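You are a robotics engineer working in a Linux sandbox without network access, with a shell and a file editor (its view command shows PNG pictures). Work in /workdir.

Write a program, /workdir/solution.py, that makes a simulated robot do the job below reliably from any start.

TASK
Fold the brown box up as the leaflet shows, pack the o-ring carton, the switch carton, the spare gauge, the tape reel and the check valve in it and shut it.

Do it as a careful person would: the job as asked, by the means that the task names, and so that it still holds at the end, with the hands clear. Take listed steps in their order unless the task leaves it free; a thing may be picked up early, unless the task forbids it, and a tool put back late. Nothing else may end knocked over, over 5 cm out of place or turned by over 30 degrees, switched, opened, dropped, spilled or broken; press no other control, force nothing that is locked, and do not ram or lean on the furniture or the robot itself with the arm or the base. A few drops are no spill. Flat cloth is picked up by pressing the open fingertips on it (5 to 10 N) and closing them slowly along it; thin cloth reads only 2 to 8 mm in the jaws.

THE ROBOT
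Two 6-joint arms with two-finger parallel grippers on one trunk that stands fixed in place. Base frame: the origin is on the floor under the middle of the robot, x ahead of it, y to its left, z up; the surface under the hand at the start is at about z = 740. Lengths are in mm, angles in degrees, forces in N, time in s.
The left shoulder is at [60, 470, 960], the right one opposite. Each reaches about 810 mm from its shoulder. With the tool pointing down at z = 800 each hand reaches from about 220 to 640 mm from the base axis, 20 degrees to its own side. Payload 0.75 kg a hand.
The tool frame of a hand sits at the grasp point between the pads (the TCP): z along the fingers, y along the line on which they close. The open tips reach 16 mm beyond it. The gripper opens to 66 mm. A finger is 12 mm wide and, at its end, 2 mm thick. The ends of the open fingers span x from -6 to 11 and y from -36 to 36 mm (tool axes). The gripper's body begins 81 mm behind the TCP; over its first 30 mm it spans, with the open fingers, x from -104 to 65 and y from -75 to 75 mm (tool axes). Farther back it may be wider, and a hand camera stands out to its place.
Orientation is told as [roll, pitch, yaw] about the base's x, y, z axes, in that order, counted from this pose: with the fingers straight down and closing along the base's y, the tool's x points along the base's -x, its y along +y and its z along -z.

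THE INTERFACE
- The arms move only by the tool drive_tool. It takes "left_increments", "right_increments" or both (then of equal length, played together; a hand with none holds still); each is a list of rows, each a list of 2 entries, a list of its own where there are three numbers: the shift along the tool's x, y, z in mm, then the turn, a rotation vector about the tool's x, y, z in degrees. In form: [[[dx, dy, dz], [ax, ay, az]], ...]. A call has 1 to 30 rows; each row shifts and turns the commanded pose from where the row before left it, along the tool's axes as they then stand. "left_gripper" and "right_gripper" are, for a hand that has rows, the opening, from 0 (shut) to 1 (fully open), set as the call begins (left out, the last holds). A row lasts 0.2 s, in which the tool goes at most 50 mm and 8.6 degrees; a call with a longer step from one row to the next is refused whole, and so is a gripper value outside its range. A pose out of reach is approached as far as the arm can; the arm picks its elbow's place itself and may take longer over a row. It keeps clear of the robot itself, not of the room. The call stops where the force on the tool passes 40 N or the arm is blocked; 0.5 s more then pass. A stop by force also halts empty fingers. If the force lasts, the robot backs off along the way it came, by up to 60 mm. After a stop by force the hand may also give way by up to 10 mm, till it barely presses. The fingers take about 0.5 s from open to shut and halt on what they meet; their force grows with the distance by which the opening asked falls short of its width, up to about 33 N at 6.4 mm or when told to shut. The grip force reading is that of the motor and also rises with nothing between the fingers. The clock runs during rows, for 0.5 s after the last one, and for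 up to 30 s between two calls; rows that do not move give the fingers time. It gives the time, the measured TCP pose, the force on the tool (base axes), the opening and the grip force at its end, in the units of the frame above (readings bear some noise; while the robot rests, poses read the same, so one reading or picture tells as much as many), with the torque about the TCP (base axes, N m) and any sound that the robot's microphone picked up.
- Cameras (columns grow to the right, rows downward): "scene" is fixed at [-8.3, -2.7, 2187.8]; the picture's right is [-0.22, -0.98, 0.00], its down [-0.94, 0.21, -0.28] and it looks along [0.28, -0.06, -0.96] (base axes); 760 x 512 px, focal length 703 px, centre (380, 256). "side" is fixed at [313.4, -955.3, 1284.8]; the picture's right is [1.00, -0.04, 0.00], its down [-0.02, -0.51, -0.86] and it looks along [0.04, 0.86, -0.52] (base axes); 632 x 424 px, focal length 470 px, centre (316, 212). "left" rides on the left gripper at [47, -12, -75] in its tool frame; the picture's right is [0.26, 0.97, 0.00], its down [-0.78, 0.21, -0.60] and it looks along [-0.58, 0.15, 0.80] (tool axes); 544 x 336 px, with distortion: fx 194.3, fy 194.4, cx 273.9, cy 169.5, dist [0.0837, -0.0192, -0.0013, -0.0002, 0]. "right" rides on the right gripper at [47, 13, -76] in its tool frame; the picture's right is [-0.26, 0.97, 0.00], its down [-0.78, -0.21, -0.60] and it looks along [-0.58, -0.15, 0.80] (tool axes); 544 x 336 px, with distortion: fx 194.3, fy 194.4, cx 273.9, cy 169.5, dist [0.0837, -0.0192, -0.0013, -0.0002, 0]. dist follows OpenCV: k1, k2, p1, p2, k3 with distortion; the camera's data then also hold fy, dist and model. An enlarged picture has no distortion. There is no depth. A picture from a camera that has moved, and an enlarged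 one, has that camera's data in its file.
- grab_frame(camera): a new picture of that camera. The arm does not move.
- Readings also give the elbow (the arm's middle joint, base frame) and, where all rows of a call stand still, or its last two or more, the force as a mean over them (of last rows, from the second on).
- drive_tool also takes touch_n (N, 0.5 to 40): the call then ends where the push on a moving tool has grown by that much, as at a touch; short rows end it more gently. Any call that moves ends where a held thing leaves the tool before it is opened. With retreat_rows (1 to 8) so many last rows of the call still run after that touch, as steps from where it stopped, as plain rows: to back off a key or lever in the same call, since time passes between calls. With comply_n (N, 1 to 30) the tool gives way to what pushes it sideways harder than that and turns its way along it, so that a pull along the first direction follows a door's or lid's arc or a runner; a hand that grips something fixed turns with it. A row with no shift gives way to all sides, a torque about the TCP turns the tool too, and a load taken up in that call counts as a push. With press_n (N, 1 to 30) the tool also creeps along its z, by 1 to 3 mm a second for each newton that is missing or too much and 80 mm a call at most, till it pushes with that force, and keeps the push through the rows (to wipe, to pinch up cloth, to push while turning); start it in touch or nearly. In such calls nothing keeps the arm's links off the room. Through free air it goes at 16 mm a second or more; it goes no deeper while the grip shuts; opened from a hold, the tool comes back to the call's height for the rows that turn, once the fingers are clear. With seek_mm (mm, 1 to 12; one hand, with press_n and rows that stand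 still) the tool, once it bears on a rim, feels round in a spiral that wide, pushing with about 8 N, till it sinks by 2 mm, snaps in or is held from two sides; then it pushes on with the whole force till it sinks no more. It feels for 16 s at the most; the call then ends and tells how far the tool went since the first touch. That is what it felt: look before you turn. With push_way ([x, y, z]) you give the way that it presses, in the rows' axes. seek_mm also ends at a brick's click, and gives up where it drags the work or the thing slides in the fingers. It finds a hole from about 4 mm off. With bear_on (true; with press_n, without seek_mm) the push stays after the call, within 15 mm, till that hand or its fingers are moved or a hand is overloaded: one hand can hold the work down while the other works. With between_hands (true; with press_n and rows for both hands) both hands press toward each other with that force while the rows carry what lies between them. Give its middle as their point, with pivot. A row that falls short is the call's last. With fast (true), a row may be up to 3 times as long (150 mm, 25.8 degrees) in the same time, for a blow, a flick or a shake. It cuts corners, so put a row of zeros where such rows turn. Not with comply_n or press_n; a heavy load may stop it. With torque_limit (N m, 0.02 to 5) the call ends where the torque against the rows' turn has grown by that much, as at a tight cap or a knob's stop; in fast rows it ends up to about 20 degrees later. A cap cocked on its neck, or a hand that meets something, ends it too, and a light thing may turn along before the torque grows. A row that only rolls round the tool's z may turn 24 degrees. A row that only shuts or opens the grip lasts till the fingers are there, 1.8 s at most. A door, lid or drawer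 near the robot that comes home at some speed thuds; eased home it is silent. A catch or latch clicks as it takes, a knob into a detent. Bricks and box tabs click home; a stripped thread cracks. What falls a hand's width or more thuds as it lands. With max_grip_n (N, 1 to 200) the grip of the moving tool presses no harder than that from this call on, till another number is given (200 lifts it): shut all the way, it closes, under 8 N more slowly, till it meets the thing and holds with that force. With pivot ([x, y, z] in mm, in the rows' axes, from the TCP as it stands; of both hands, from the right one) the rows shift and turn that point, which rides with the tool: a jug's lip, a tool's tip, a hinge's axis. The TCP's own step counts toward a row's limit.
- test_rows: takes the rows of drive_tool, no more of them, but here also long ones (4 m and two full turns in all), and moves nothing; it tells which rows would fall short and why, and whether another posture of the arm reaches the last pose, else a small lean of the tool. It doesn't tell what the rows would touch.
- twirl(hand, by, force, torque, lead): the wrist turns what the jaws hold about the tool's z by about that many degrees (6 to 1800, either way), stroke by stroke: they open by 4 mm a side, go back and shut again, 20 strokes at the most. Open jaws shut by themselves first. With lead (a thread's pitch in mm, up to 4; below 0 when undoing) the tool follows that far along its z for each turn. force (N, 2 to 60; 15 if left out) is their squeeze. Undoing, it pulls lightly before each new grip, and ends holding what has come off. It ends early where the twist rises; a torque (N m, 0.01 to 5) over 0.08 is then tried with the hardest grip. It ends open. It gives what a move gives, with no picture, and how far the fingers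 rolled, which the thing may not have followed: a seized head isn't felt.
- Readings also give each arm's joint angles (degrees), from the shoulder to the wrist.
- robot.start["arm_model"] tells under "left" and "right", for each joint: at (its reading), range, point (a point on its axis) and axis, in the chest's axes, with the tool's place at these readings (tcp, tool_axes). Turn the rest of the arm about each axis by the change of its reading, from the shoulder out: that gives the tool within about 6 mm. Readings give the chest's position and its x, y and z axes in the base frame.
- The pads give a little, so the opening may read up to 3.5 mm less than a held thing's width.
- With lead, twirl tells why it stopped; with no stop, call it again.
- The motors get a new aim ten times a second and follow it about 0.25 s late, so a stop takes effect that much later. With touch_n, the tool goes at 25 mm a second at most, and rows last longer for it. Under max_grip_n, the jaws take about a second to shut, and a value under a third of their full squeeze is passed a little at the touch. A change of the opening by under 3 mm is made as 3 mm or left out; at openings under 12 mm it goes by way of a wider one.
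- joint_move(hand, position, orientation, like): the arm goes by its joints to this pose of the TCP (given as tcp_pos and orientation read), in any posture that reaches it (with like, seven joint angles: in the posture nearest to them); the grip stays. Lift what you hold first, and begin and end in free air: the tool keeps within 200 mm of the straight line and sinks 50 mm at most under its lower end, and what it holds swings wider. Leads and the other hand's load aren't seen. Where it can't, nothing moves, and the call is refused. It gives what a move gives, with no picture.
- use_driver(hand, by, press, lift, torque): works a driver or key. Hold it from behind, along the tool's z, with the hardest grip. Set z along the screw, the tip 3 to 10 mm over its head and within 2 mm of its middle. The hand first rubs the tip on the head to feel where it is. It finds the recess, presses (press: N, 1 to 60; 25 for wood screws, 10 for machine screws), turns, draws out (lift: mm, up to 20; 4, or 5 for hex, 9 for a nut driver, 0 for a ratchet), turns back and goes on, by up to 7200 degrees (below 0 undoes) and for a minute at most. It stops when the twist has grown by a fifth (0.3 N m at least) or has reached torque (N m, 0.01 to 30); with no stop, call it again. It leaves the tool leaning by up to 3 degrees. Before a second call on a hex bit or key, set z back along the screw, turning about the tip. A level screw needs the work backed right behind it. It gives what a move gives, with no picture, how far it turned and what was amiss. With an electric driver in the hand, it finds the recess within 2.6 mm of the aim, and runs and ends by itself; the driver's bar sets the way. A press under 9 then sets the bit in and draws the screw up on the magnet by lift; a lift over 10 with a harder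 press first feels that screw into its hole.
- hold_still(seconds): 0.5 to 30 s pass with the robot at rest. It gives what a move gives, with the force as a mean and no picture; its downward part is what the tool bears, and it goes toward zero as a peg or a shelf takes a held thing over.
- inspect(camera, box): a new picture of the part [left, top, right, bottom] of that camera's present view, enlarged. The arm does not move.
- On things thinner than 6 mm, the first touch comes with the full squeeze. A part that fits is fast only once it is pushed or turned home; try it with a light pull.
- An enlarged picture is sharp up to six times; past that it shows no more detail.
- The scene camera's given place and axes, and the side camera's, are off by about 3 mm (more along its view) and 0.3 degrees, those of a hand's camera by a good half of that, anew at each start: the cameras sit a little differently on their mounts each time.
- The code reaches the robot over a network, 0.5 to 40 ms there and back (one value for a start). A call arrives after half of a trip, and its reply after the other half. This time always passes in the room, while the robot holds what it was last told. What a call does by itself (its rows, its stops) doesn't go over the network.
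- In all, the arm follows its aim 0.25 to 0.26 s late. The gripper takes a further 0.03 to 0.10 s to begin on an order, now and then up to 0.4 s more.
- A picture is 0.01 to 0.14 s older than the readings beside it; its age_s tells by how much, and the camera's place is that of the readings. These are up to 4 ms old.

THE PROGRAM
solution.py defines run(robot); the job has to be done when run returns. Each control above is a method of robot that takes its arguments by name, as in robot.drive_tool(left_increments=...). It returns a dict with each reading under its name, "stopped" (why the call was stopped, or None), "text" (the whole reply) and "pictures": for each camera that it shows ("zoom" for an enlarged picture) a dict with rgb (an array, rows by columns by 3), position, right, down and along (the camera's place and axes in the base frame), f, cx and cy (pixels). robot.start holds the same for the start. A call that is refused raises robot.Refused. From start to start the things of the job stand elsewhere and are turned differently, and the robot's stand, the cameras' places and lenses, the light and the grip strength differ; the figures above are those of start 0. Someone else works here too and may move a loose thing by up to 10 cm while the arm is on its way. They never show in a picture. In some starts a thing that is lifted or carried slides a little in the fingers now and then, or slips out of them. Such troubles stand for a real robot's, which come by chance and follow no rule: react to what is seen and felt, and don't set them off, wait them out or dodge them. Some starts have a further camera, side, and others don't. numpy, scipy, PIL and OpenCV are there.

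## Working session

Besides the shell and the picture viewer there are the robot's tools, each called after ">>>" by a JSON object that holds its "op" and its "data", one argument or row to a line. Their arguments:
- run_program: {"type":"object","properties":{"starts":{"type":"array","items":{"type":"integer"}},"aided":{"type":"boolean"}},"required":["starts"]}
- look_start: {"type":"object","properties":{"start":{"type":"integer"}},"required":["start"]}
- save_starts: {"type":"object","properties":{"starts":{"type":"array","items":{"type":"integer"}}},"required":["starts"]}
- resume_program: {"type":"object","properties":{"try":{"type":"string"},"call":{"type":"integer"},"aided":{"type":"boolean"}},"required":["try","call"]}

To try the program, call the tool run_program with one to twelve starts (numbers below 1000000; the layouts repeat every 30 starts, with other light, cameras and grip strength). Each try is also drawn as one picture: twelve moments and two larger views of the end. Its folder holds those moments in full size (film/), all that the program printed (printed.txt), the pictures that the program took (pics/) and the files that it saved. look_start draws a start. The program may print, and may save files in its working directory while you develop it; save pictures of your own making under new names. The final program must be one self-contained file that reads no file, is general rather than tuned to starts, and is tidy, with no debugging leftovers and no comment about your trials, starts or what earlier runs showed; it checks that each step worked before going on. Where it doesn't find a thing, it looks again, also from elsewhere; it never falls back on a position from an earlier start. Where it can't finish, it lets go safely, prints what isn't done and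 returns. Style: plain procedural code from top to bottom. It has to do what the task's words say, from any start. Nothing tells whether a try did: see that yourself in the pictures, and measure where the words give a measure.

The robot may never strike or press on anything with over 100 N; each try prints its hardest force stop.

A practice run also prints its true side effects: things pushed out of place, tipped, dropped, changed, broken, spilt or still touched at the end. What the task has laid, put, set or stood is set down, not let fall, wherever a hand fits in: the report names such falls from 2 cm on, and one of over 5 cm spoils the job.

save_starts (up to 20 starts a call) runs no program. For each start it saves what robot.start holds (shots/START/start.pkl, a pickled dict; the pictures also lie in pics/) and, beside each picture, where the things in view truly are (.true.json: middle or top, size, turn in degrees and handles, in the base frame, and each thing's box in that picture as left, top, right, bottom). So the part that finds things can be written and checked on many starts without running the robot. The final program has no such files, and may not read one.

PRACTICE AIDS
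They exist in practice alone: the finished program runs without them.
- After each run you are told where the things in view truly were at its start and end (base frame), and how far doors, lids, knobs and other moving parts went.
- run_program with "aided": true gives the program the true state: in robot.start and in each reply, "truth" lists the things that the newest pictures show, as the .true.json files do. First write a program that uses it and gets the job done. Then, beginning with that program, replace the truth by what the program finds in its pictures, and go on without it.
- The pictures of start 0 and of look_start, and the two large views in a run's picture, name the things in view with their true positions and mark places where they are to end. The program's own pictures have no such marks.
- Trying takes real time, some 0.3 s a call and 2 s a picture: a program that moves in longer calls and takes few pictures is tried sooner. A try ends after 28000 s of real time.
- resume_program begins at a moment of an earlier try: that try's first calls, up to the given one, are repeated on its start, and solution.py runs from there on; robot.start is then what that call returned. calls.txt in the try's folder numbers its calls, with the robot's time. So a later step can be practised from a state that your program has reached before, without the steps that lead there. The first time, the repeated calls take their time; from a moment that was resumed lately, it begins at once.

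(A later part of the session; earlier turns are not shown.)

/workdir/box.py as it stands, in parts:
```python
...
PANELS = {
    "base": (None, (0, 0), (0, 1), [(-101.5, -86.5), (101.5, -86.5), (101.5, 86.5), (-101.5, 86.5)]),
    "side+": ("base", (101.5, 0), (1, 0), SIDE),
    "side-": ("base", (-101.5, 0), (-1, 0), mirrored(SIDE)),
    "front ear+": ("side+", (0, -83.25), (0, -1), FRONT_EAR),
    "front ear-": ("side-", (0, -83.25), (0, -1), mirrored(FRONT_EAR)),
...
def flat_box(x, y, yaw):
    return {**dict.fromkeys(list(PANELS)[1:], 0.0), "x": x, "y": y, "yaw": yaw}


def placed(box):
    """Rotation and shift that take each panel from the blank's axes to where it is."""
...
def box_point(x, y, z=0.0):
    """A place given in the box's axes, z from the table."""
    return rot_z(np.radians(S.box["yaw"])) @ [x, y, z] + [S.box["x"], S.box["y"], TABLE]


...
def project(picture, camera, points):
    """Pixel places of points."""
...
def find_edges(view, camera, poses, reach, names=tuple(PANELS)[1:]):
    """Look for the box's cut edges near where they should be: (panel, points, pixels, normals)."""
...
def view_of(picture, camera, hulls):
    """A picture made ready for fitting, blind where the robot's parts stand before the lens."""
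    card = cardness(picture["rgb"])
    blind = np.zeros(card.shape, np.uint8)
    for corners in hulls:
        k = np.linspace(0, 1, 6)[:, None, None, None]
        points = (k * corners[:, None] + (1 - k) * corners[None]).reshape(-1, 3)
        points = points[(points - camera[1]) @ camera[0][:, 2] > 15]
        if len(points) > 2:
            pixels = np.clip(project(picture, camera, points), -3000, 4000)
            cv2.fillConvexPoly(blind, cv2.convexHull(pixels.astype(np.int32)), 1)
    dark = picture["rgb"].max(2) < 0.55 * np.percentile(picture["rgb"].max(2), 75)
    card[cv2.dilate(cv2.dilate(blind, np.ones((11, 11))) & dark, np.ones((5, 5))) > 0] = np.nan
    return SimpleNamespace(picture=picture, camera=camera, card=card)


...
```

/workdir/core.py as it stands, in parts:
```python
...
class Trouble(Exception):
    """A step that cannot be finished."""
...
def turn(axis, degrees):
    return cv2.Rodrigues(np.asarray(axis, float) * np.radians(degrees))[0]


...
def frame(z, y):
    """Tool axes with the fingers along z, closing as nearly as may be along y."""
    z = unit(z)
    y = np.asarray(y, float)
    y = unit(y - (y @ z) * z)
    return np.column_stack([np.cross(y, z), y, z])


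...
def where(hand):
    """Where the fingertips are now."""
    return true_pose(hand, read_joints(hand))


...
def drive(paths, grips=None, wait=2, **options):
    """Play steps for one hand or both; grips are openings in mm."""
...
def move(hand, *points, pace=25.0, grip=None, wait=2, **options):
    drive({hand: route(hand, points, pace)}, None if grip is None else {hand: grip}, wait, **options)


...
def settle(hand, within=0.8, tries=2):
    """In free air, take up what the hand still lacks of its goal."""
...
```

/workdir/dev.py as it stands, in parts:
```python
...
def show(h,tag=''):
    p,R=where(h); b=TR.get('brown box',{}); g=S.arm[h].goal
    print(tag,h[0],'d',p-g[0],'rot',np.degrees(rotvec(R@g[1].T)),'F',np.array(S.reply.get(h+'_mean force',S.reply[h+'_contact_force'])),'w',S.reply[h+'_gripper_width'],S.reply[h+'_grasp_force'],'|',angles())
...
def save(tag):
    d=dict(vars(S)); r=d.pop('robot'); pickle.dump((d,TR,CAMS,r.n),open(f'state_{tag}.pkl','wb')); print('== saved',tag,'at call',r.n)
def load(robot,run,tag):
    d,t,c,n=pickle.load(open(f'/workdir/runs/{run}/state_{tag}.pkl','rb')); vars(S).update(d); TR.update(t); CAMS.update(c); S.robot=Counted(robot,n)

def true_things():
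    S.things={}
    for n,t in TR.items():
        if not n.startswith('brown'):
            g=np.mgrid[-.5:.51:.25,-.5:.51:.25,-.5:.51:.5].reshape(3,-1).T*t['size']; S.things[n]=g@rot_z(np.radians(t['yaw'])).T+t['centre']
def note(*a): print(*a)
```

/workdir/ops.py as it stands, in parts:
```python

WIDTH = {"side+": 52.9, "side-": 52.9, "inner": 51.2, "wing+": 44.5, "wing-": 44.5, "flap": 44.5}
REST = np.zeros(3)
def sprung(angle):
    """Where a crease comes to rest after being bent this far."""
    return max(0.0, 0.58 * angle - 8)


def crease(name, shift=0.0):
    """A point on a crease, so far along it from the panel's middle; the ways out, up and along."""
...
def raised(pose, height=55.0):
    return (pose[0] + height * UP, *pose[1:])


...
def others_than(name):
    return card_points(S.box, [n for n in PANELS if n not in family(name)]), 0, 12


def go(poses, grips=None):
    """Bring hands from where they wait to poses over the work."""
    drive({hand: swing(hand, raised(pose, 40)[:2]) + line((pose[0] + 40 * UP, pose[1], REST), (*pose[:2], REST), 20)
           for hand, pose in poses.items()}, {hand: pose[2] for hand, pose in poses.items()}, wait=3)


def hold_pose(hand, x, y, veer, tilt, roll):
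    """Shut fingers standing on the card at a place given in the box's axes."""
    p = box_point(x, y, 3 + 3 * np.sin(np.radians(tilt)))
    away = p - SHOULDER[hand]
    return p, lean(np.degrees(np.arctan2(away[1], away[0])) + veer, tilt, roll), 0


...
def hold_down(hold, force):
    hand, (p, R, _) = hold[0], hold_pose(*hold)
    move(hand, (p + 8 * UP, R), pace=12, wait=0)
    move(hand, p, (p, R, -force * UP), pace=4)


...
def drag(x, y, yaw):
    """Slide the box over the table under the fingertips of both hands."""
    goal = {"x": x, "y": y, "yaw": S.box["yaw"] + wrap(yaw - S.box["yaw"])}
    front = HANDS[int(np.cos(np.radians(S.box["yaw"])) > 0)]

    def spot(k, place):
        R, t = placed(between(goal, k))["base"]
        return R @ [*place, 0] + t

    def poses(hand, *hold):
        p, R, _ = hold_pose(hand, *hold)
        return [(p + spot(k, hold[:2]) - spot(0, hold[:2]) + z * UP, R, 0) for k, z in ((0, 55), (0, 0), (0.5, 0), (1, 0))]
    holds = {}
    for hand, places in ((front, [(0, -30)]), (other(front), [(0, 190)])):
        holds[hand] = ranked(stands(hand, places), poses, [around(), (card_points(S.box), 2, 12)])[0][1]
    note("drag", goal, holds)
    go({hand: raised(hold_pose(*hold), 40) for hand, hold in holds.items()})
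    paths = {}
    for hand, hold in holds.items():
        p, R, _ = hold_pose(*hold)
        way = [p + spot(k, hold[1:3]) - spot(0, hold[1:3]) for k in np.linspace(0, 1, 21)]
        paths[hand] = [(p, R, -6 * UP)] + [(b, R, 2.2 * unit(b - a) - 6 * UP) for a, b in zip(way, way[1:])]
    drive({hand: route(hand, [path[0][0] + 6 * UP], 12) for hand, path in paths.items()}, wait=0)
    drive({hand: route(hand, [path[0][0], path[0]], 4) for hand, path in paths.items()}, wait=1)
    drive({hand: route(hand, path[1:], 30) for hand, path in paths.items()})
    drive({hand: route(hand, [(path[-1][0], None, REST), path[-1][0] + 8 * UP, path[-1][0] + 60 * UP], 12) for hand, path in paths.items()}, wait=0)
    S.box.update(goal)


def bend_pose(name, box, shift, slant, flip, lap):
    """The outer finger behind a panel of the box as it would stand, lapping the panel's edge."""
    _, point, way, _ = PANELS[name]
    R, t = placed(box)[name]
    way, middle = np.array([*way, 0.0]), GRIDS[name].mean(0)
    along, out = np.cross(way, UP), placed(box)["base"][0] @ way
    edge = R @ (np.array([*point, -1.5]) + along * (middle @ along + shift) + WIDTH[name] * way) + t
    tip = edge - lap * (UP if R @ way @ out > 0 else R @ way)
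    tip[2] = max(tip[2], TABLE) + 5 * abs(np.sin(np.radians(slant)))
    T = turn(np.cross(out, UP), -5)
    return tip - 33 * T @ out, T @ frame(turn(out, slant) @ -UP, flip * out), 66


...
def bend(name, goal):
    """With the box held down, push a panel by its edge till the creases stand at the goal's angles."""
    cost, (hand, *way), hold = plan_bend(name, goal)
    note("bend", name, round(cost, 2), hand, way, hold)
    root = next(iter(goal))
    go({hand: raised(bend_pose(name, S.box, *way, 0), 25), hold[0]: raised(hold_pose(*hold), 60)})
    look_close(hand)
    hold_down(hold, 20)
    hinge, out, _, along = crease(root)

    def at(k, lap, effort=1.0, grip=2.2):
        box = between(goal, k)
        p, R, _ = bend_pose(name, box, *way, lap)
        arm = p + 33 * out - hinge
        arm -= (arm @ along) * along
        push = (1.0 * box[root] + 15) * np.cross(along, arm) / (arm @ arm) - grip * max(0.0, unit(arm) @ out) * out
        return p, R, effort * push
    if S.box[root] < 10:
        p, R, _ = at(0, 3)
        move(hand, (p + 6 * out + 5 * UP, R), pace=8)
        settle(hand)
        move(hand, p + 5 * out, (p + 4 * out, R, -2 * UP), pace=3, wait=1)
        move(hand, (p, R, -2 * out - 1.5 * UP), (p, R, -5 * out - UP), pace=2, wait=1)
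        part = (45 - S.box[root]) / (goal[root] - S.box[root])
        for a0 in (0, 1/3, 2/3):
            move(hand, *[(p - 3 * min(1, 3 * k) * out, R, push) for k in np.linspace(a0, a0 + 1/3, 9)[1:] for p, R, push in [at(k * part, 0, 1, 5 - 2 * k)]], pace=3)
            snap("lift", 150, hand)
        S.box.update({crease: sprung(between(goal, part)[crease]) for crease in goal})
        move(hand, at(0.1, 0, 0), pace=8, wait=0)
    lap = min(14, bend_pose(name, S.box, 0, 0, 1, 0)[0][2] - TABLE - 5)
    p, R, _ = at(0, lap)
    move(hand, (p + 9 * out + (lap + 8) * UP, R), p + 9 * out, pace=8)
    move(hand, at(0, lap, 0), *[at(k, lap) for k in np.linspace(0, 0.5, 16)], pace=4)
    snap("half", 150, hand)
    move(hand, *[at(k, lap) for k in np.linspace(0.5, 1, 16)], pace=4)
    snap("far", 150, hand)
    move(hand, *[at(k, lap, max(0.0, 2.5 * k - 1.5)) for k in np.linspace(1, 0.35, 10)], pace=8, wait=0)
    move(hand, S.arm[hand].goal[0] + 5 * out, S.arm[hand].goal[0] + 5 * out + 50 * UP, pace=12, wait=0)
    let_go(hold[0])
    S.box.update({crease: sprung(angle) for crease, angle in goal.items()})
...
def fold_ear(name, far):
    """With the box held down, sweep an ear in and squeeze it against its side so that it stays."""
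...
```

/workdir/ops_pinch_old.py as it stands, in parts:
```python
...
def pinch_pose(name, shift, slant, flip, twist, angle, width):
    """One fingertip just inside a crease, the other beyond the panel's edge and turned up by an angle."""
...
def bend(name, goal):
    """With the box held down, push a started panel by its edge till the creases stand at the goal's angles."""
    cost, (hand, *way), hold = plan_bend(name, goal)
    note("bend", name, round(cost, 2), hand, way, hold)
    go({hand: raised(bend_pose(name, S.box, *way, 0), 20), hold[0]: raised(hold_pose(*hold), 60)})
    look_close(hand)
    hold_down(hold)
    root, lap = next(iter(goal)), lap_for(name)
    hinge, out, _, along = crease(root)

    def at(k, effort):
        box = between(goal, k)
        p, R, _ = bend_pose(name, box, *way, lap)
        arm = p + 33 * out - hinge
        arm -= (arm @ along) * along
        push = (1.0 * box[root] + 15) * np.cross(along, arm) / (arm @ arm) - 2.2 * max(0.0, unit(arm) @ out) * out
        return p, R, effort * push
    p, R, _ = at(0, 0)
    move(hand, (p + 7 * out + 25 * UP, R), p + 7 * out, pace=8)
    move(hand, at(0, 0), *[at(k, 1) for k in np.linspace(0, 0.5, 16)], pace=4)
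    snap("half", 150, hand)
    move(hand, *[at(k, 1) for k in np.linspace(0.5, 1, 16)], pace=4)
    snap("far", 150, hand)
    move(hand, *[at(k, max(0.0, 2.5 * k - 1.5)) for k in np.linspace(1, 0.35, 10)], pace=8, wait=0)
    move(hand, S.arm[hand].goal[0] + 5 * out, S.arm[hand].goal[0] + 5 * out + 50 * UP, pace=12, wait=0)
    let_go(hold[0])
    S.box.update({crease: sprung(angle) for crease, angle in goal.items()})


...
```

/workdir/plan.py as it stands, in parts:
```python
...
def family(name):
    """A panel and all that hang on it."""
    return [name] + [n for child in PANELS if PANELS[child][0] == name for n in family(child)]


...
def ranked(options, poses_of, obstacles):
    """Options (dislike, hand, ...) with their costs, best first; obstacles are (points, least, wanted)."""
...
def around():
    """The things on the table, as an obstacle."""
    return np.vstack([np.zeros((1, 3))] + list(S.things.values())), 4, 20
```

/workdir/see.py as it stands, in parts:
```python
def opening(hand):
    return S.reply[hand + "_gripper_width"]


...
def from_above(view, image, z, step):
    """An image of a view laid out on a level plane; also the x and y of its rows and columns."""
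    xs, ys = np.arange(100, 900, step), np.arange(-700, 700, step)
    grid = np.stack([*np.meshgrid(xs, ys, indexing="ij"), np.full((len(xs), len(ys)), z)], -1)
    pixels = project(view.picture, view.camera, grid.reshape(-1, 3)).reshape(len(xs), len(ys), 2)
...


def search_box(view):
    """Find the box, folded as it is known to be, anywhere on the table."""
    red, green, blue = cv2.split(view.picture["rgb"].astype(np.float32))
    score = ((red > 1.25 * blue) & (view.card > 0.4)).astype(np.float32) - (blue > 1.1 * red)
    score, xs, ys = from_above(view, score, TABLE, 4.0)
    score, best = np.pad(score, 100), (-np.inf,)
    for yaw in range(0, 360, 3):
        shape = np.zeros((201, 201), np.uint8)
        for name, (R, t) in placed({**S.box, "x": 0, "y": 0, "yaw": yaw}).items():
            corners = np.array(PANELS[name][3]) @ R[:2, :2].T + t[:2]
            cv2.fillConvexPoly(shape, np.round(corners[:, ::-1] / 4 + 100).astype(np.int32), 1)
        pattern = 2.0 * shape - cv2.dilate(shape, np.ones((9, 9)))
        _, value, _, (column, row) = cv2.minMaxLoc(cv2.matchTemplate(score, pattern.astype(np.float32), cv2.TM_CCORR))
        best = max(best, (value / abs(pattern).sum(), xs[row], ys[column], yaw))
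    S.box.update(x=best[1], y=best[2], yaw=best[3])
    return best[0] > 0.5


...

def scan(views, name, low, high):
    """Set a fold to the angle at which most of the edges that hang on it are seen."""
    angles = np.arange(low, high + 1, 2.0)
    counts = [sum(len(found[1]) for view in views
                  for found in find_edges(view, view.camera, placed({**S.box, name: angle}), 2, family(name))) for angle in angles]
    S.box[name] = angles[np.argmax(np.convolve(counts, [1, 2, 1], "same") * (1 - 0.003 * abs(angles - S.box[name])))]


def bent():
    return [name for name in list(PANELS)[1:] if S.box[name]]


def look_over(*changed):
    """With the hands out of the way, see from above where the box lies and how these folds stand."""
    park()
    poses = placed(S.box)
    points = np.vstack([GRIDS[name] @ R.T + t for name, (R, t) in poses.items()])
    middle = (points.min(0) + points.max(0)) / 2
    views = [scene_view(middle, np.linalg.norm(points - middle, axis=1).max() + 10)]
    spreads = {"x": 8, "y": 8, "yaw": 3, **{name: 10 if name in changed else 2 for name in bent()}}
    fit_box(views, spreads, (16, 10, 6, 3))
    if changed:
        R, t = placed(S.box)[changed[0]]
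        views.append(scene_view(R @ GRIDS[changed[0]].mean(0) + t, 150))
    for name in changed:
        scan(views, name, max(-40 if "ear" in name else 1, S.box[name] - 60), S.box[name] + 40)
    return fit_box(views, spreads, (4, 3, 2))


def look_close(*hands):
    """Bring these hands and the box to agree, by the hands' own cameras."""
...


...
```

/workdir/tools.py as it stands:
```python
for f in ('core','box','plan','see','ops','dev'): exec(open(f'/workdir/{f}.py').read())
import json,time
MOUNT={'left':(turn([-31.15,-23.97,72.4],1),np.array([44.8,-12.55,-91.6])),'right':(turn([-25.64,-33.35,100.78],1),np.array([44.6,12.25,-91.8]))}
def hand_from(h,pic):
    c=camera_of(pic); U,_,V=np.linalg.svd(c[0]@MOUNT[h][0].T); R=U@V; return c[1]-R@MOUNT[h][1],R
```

```bash
cd /workdir
python3 - <<'EOF'
s=open('ops.py').read()
a=s.index("    if S.box[root] < 10:"); b=s.index("    lap = min(14, bend_pose")
s=s[:a]+s[b:]
s=s.replace("hold_down(hold, 20)","hold_down(hold, 15)")
s=s.replace('''    tip[2] = max(tip[2], TABLE) + 5 * abs(np.sin(np.radians(slant)))
    T = turn(np.cross(out, UP), -5)
    return tip - 33 * T @ out, T @ frame(turn(out, slant) @ -UP, flip * out), 66''','''    tip[2] = max(tip[2], TABLE + 4) + 5 * abs(np.sin(np.radians(slant)))
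    return tip - 33 * out, frame(turn(out, slant) @ -UP, flip * out), 66''')
s=s.replace("lap = min(14, bend_pose(name, S.box, 0, 0, 1, 0)[0][2] - TABLE - 5)","lap = min(14, bend_pose(name, S.box, 0, 0, 1, 0)[0][2] - TABLE - 3)")
s=s.replace("def at(k, lap, effort=1.0, grip=2.2):","def at(k, lap, effort=1.0):").replace("- grip * max","- 2.2 * max")
s=s.replace("    move(hand, (p + 9 * out + (lap + 8) * UP, R), p + 9 * out, pace=8)","    move(hand, (p + 7 * out + 25 * UP, R), p + 7 * out, pace=8)")
s=s.replace('''WIDTH = {''','''SHIFTS = {"side": (0, 35, 68), "inner": (0, 22), "wing": (-10, 15, 35), "flap": (0, 50)}
WIDTH = {''')
a=s.index("def hold_pose")
s=s[:a]+'''def pinch_pose(name, shift, slant, flip, angle, width):
    """One fingertip just inside a crease, the other beyond the panel's edge and turned up by an angle."""
    point, out, up, along = crease(name, shift)
    tip = point - 7 * out + (1.5 + 5 * abs(np.sin(np.radians(slant)))) * up
    T = turn(along, angle)
    return tip + T @ out * width / 2, T @ frame(turn(out, slant) @ -up, flip * out), width


def plan_pinch(name):
    def poses(hand, *way):
        flat = pinch_pose(name, *way, -2.6, 66)
        return [raised(flat), flat] + [pinch_pose(name, *way, angle, 55) for angle in (21, 42)]
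    options = [((slant / 10) ** 2 + (shift / 150) ** 2, hand, shift, slant, flip) for hand in HANDS
               for shift in SHIFTS[name] for slant in (-12, -8, -4, 0, 4, 8, 12) for flip in (1, -1)]
    return ranked(options, poses, [around(), others_than(name)])[0]


def pinch(name):
    """Start a flat panel: pinch it between its edge and its crease, and roll it up."""
    cost, (hand, *way) = plan_pinch(name)
    note("pinch", name, round(cost, 2), hand, way)

    def at(angle, width, push):
        return (*pinch_pose(name, *way, angle, width)[:2], -push * UP)
    span, trim = min(66, WIDTH[name] + 14), 0.0
    flat = -np.degrees(3 / span)
    go({hand: raised(pinch_pose(name, *way, flat, span), 30)})
    look_close(hand)
    move(hand, raised(at(flat, span, 0), 6), pace=8)
    settle(hand)
    move(hand, at(flat, span, 0), at(flat, span, 16), pace=4)
    for _ in range(3):
        y = where(hand)[1][:, 1]
        high = np.degrees(np.arcsin(y[2] * np.sign(y @ crease(name)[1]))) - flat
        if abs(high) < 0.35:
            break
        trim -= np.clip(high, -2, 2)
        move(hand, at(flat + trim, span, 16))
    drive({hand: [at(flat + trim, WIDTH[name] + 7, 16)] * 6}, {hand: 30}, max_grip_n=12)
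    width = opening(hand)
    show(hand, "shut %.1f %.1f" % (trim, high))
    if width > WIDTH[name] - 6:
        move(hand, *[at(angle + trim * (1 - angle / 42), width - angle / 12, 16 - angle / 6) for angle in range(0, 43, 3)], pace=6)
        show(hand, "rolled")
        S.box[name] = sprung(42) if opening(hand) > WIDTH[name] - 12 else 0.0
    p = S.arm[hand].goal[0]
    move(hand, (p + 3 * UP, None, REST), grip=min(66, opening(hand) + 6), pace=6, wait=0)
    move(hand, p + 10 * UP, p + 60 * UP, grip=66, pace=12, wait=0)


'''+s[a:]
s=s.replace('''SHIFTS = {"side": (0, 35, 68), "inner": (0, 22), "wing": (-10, 15, 35), "flap": (0, 50)}''','''SHIFTS = {"side+": (-70, -35, 0, 35, 70), "side-": (-70, -35, 0, 35, 70), "inner": (-22, 0, 22),
          "wing+": (-45, -20, 10), "wing-": (-10, 20, 45), "flap": (-50, 0, 50)}''')
open('ops.py','w').write(s)

s=open('see.py').read()
a=s.index("def scan("); b=s.index("def bent(")
s=s[:a]+'''def outline_fits(view, poses):
    """How well the box's outline covers the brown in a view and leaves the table free, in square mm."""
    shape = np.zeros(view.brown.shape, np.uint8)
    for name, (R, t) in poses.items():
        corners = np.array(PANELS[name][3], float) @ R[:, :2].T + t
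        cv2.fillConvexPoly(shape, np.round(project(view.picture, view.camera, corners) * 8).astype(np.int32), 1, shift=3)
    return view.brown[shape > 0].sum() * (np.linalg.norm(view.camera[1] - box_point(0, 0)) / view.picture["f"]) ** 2


def scan(views, name, low, high):
    """Set a fold to the angle at which the outline and edges of all that hangs on it fit best."""
    angles, scores = np.arange(low, high + 1, 2.0), []
    for angle in angles:
        poses = placed({**S.box, name: angle})
        scores.append(sum(outline_fits(view, poses) / 16 + sum(len(found[1]) for found in find_edges(view, view.camera, poses, 2, family(name)))
                          for view in views) - 0.1 * abs(angle - S.box[name]))
    S.box[name] = angles[np.argmax(np.convolve(np.pad(scores, 1, "edge"), [1, 2, 1], "valid"))]


'''+s[b:]
s=s.replace('''scan(views, name, max(-40 if "ear" in name else 1, S.box[name] - 60), S.box[name] + 40)''','''scan(views, name, -40 if "ear" in name else 0.01, S.box[name] + 40)''')
s=s.replace('''    red, green, blue = cv2.split(view.picture["rgb"].astype(np.float32))
    score = ((red > 1.25 * blue) & (view.card > 0.4)).astype(np.float32) - (blue > 1.1 * red)
    score, xs, ys = from_above(view, score, TABLE, 4.0)''','''    score, xs, ys = from_above(view, view.brown, TABLE, 4.0)''')
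open('see.py','w').write(s)
s=open('box.py').read()
s=s.replace('''    return SimpleNamespace(picture=picture, camera=camera, card=card)''','''    red, green, blue = cv2.split(cv2.GaussianBlur(picture["rgb"].astype(np.float32), (0, 0), 1.0))
    brown = ((red > 1.4 * blue) & (green > 0.65 * red) & (red > 0.95 * green)).astype(np.float32) - (blue > 1.05 * red)
    return SimpleNamespace(picture=picture, camera=camera, card=card, brown=brown * ~np.isnan(card))''')
open('box.py','w').write(s)
EOF
cat > t6.py <<'EOF'
exec(open('/workdir/tools.py').read())
S.things={}
print({n:GRIDS[n].mean(0) for n in WIDTH})
S.box=flat_box(0,0,0); print([(n,crease(n,SHIFTS[n][0])[0],crease(n,SHIFTS[n][-1])[0]) for n in ('wing+','wing-')])
for x in (390,415,440):
  for y in (20,70,120):
    for yaw in (170,180,190):
        S.box=flat_box(x,y,yaw); t=time.time(); out=[]
        for n in ('side+','side-','wing+','wing-'):
            c,w=plan_pinch(n); o='%s %s%4.1f %-14s'%(n,w[0][0],c,w[1:])
            out.append(o)
        print(x,y,yaw,' '.join(out),'%.0fs'%(time.time()-t),flush=True)
EOF
python3 t6.py
```

```text
{'side+': array([128. ,   1.5,   0. ]), 'side-': array([-128.8,    1.7,    0. ]), 'inner': array([   0.9, -170.9,    0. ]), 'wing+': array([115.6, 219.4,   0. ]), 'wing-': array([-118. ,  219.8,    0. ]), 'flap': array([  0., 325.,   0.])}
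[('wing+', array([ 97. , 264.4, 741.5]), array([ 97. , 209.4, 741.5])), ('wing-', array([-97. , 209.8, 741.5]), array([-97. , 264.8, 741.5]))]
390 20 170 side+ l 0.1 (35, 0, -1)    side- r 1.6 (70, 8, -1)    wing+ r25.6 (10, 4, -1)    wing- r 0.4 (-10, 0, -1)   0s
390 20 180 side+ l 0.3 (35, 0, -1)    side- l 2.4 (-70, -8, 1)   wing+ r 0.1 (10, 0, 1)     wing- r 0.6 (-10, -4, -1)  0s
390 20 190 side+ r 0.3 (-70, 0, -1)   side- l 0.7 (-70, -4, 1)   wing+ r 0.0 (10, 0, 1)     wing- r 1.6 (20, -4, -1)   0s
390 70 170 side+ l 0.1 (35, 0, -1)    side- l 2.9 (-70, -4, 1)   wing+ r26.5 (10, 12, 1)    wing- r 0.2 (-10, 0, -1)   0s
390 70 180 side+ l 0.3 (0, 0, -1)     side- l 0.9 (-70, 0, 1)    wing+ r 0.0 (10, 0, 1)     wing- r 0.5 (20, -4, -1)   0s
390 70 190 side+ l 0.4 (-35, 4, -1)   side- l 0.4 (-70, 0, 1)    wing+ r 0.0 (10, 0, 1)     wing- r 2.8 (45, 0, -1)    0s
390 120 170 side+ l 0.1 (35, 0, -1)    side- l 1.3 (-70, 4, 1)    wing+ r26.5 (10, 12, 1)    wing- r 0.1 (-10, 0, -1)   0s
390 120 180 side+ l 0.3 (0, 0, -1)     side- l 0.6 (-35, 0, 1)    wing+ r 0.0 (10, 0, 1)     wing- r 0.6 (45, 0, -1)    0s
390 120 190 side+ l 0.1 (-35, 0, -1)   side- l 0.3 (-35, 0, 1)    wing+ r 0.0 (10, 0, -1)    wing- r40.2 (45, 4, -1)    0s
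415 20 170 side+ l 0.2 (70, 0, 1)     side- r 3.3 (70, 12, -1)   wing+ r 1.3 (10, 0, -1)    wing- r 0.4 (-10, 0, -1)   0s
415 20 180 side+ l 0.2 (70, 0, -1)    side- l26.6 (-70, -12, 1)  wing+ r 0.0 (10, 0, 1)     wing- r 0.7 (-10, 0, -1)   0s
415 20 190 side+ l 0.1 (35, 0, -1)    side- l 1.6 (-70, -8, 1)   wing+ r 0.0 (10, 0, 1)     wing- r12.6 (45, -4, -1)   0s
415 70 170 side+ l 0.0 (0, 0, 1)      side- l39.9 (-70, -4, 1)   wing+ r 1.5 (10, 8, 1)     wing- r 0.2 (-10, 0, -1)   0s
415 70 180 side+ l 0.0 (0, 0, -1)     side- l 2.0 (-70, -4, 1)   wing+ r 0.0 (10, 0, 1)     wing- r 0.8 (20, 0, -1)    0s
415 70 190 side+ l 0.0 (0, 0, -1)     side- l 0.6 (-70, 0, 1)    wing+ r 0.0 (10, 0, 1)     wing- r40.1 (45, 0, -1)    0s
415 120 170 side+ l 0.0 (0, 0, -1)     side- l 2.7 (-70, 0, 1)    wing+ r 1.5 (10, 8, 1)     wing- r 0.1 (20, 0, -1)    0s
415 120 180 side+ l 0.0 (0, 0, -1)     side- l 1.0 (-70, 0, 1)    wing+ r 0.0 (10, 0, 1)     wing- r 1.4 (45, 4, -1)    0s
415 120 190 side+ l 0.0 (0, 0, -1)     side- l 0.4 (-35, 0, 1)    wing+ r 0.1 (-20, 0, -1)   wing- r45.3 (45, 4, -1)    0s
440 20 170 side+ r 0.5 (-70, -4, 1)   side- r40.4 (70, 12, -1)   wing+ r 0.0 (10, 0, 1)     wing- r 0.3 (-10, 0, -1)   0s
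440 20 180 side+ l 0.2 (70, 0, 1)     side- l43.3 (-70, -12, 1)  wing+ r 0.0 (10, 0, 1)     wing- r 1.0 (45, -4, -1)   0s
440 20 190 side+ l 0.2 (70, 0, -1)    side- l 3.5 (-70, -12, 1)  wing+ r 0.0 (10, 0, 1)     wing- r40.7 (45, 0, -1)    0s
440 70 170 side+ l 0.1 (35, 0, 1)     side- l44.9 (-70, -8, 1)   wing+ r 0.0 (10, 0, 1)     wing- r 0.3 (20, 0, -1)    0s
440 70 180 side+ l 0.1 (35, 0, -1)    side- l25.1 (-70, -12, 1)  wing+ r 0.0 (10, 0, 1)     wing- r 1.4 (45, 0, -1)    0s
440 70 190 side+ l 0.1 (35, 0, -1)    side- l 1.4 (-70, -4, 1)   wing+ r 0.0 (-20, 0, 1)    wing- r45.1 (45, 4, -1)    0s
440 120 170 side+ l 0.0 (0, 0, -1)     side- l39.7 (-70, 0, 1)    wing+ r 0.0 (10, 0, 1)     wing- r 0.3 (45, 0, -1)    0s
440 120 180 side+ l 0.0 (0, 0, -1)     side- l 2.1 (-70, -4, 1)   wing+ r 0.0 (-20, 0, 1)    wing- r12.9 (45, 8, -1)    0s
440 120 190 side+ l 0.0 (0, 0, -1)     side- l 0.7 (-70, 0, 1)    wing+ r 0.3 (-45, -4, -1)  wing- r50.2 (45, 8, 1)     0s
```

```bash
cd /workdir; sed -i 's/2.2 \* unit(b - a) - 6/2.8 * unit(b - a) - 6/' ops.py; cat > solution.py <<'EOF'
for f in ('core','box','plan','see','ops','dev'): exec(open(f'/workdir/{f}.py').read())
def start(n):
    for _ in range(3):
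        pinch(n); look_over(n)
        if S.box[n]>9: return
    raise Trouble('no start')
def run(robot):
    load(robot,'025_start11','cal'); true_things()
    drag(400,68,184); look_over(); save('dragged')
    for s in '-+':
        start('side'+s)
        bend('side'+s,{'side'+s:145}); look_over('side'+s,'front ear'+s,'back ear'+s)
    save('sides')
    fold_ear('front ear+',150); look_over('front ear+','side+')
EOF
```

```text
(no output)
```

>>> {"op": "resume_program", "data": {
  "try": "025_start11",
  "call": 34,
  "aided": true
}}

```text
start 11: the program crashed; ended at 290 s after 95 calls; force stops 0; side effects: spares box is still touched; picture: runs/035_start11/film.png
truly, at the start (base frame, mm): brown box middle [451.0, 29.0, 741.0], turned 180.0 degrees; o-ring carton middle [356.0, 317.0, 750.0], turned 5.0 degrees; brown box inside top [451.0, 27.0, 743.0], turned 180.0 degrees; switch carton middle [476.0, -413.0, 750.0], turned 175.0 degrees; spare gauge middle [365.0, -374.0, 751.0], turned -156.0 degrees; tape reel middle [500.0, 465.0, 748.0], turned 98.0 degrees; check valve middle [576.0, -376.0, 750.0], turned -162.0 degrees; brown box right front ear middle [324.0, 142.0, 741.0], turned to -0.0 degrees (shut 90.0, open 0.0); brown box right side middle [323.0, 29.0, 741.0], turned to 0.0 degrees (shut 90.0, open 0.0); brown box front wall middle [452.0, 142.0, 741.0], turned to -0.0 degrees (shut 90.0, open 0.0); brown box right back ear middle [323.0, -83.0, 741.0], turned to 0.0 degrees (shut 90.0, open 0.0); brown box right lid wing middle [333.0, -195.0, 741.0], turned to 0.0 degrees (shut 90.0, open 0.0); brown box wall top middle [452.0, 172.0, 741.0], turned to -0.0 degrees (shut 90.0, open 0.0); brown box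 inner wall middle [452.0, 201.0, 741.0], turned to -0.0 degrees (shut 90.0, open 0.0); brown box back wall middle [451.0, -85.0, 741.0], turned to -0.0 degrees (shut 90.0, open 0.0); brown box lid middle [450.0, -193.0, 741.0], turned to 0.0 degrees (shut 90.0, open 0.0)
truly, at the end (base frame, mm): brown box middle [410.0, 57.0, 741.0], turned -172.0 degrees; o-ring carton middle [356.0, 317.0, 750.0], turned 5.0 degrees; brown box inside top [410.0, 56.0, 743.0], turned -172.0 degrees; switch carton middle [476.0, -413.0, 750.0], turned 175.0 degrees; spare gauge middle [365.0, -374.0, 751.0], turned -156.0 degrees; tape reel middle [500.0, 465.0, 748.0], turned 98.0 degrees; check valve middle [576.0, -376.0, 750.0], turned -162.0 degrees; brown box right front ear middle [286.0, 153.0, 767.0], turned to -0.8 degrees (shut 90.0, open 0.0); brown box left side middle [519.0, 73.0, 767.0], turned to 72.7 degrees (shut 90.0, open 0.0); brown box back wall middle [426.0, -55.0, 741.0], turned to 0.1 degrees (shut 90.0, open 0.0); brown box left back ear middle [535.0, -39.0, 767.0], turned to -0.9 degrees (shut 90.0, open 0.0); brown box right side middle [302.0, 42.0, 767.0], turned to 73.6 degrees (shut 90.0, open 0.0); brown box right back ear middle [318.0, -69.0, 767.0], turned to -0.8 degrees (shut 90.0, open 0.0); brown box front wall middle [394.0, 169.0, 742.0], turned to 0.1 degrees (shut 90.0, open 0.0); brown box left front ear middle [503.0, 184.0, 767.0], turned to -1.0 degrees (shut 90.0, open 0.0); brown box lid middle [441.0, -162.0, 742.0], turned to -0.1 degrees (shut 90.0, open 0.0)
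truly, parts that move: brown box right front ear turns from 90 (shut) to 0 (open) degrees: -0 at the start, -13.1 to 0.4 on the way, -0.8 at the end; brown box right side turns from 90 (shut) to 0 (open) degrees: 0 at the start, 0 to 141.2 on the way, 73.6 at the end; brown box front wall turns from 90 (shut) to 0 (open) degrees: -0 at the start, -0 to 0.5 on the way, 0.1 at the end; brown box right back ear turns from 90 (shut) to 0 (open) degrees: 0 at the start, -13 to 0.1 on the way, -0.8 at the end; brown box right lid wing turns from 90 (shut) to 0 (open) degrees: 0 at the start, 0 to 0.2 on the way, 0.2 at the end; brown box wall top turns from 90 (shut) to 0 (open) degrees: -0 at the start, -0 to -0 on the way, -0 at the end; brown box inner wall turns from 90 (shut) to 0 (open) degrees: -0 at the start, -0 to -0 on the way, -0 at the end; brown box back wall turns from 90 (shut) to 0 (open) degrees: -0 at the start, -0.4 to 0.1 on the way, 0.1 at the end
 0, 1]
look06 l 196 [-0.  0. -0.  0.  0. -0.] err [-3.5  3.5  0.2] S-=7(8)
shut 0.0 0.2 l d [-0.5  1.3  0.5] rot [ 0.1 -0.2 -0.5] F [ 6.8 -4.1  8.7] w 55.6 8.6 | S-=8
rolled l d [-2.9  6.6  0. ] rot [-2.   1.7  2.4] F [ 3.6 -0.1  7.7] w 48.9 9.4 | S-=51
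look07 s 447 [] err [-3.6  2.6  0.9] S-=20(21)
look08 ss 623 [] err [-3.5  2.7  0.9] S-=21(21)
bend side- 1.02 left [0, -21, 1] ('right', 60, 60, 20, 25, 90)
look09 l 161 [-0.   0.  -0.  -0.  -0.1 -0.1] err [-3.7  2.6  0.9] S-=21(21)
half l d [-5.4 -0.9  0. ] rot [-0.3  0.8 -0.1] F [ 7.3 -1.3 -2.6] w 65.9 1.0 | S-=88
far l d [-0.5  1.8  4. ] rot [-0.1 -0.2 -0.7] F [3.  2.2 9.5] w 65.9 0.9 | FE-=-7 S-=138 BE-=-7
look10 s 400 [] err [-3.2  3.   0.7] S-=71(73)
look11 ss 499 [] err [-3.2  3.1  0.8] S-=70(73)
pinch side+ 0.03 left [0, 0, -1]
look12 l 204 [-0.  -0.  -0.1  0.1  0.   0. ] err [-3.6  3.3  0.7] S-=70(73)
shut 0.0 0.1 l d [-0.4  1.5 -0.2] rot [0.3 0.2 0.6] F [-1.3  2.7 18.7] w 57.8 9.8 | S-=73
rolled l d [-2.6  0.8 -0.1] rot [ 1.4 -2.9 -3.2] F [-7.8  3.4 19.5] w 51.8 7.6 | S+=43 S-=73
look13 s 402 [] err [-3.3  3.3  0.3] S+=18(17) S-=71(73)
look14 ss 561 [] err [-3.3  3.5  0.3] S+=18(17) S-=71(73)
bend side+ 1.25 right [0, -21, -1] ('left', -60, -60, -40, 35, 0)
look15 r 95 [ 0.  -0.  -0.1  0.1 -0.  -0.1] err [-3.2  3.2  0.3] S+=18(17) S-=71(73)
half r d [5.4 0.4 2.9] rot [ 0.5 -1.3 -0. ] F [-6.7 -3.7  2.9] w 65.9 1.1 | S+=86 S-=73
far r d [ 1.3 -0.4  3.8] rot [-0.3 -1.3  0.5] F [-8.9 -6.6  9.8] w 65.9 0.5 | FE+=-13 S+=141 BE+=-13 S-=73
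look16 s 352 [] err [-2.7  3.5  0.4] S+=71(74) S-=71(73)
look17 ss 408 [] err [-2.7  3.7  0.4] S+=72(74) S-=71(73)
== saved sides at call 123
ear front ear+ 14.67 left [0, 1] ('right', -55, 45, 20, 25, 90)
look18 l 124 [-0.  -0.1 -0.1 -0.   0.2 -0. ] err [-3.2  3.8  0.5] S+=72(74) S-=71(73)
  !! left hand out of reach, approached as far as the arm can: row 2 (row 2: the arm would meet the robot's body; short by 4.0 mm and 0.0 degrees)
Traceback (most recent call last):
  File "solution.py", line 14, in run
    fold_ear('front ear+',150); look_over('front ear+','side+')
    ~~~~~~~~^^^^^^^^^^^^^^^^^^
  File "<string>", line 260, in fold_ear
  File "<string>", line 200, in move
  File "<string>", line 192, in drive
<run_path>.Trouble: a pose is out of reach
```

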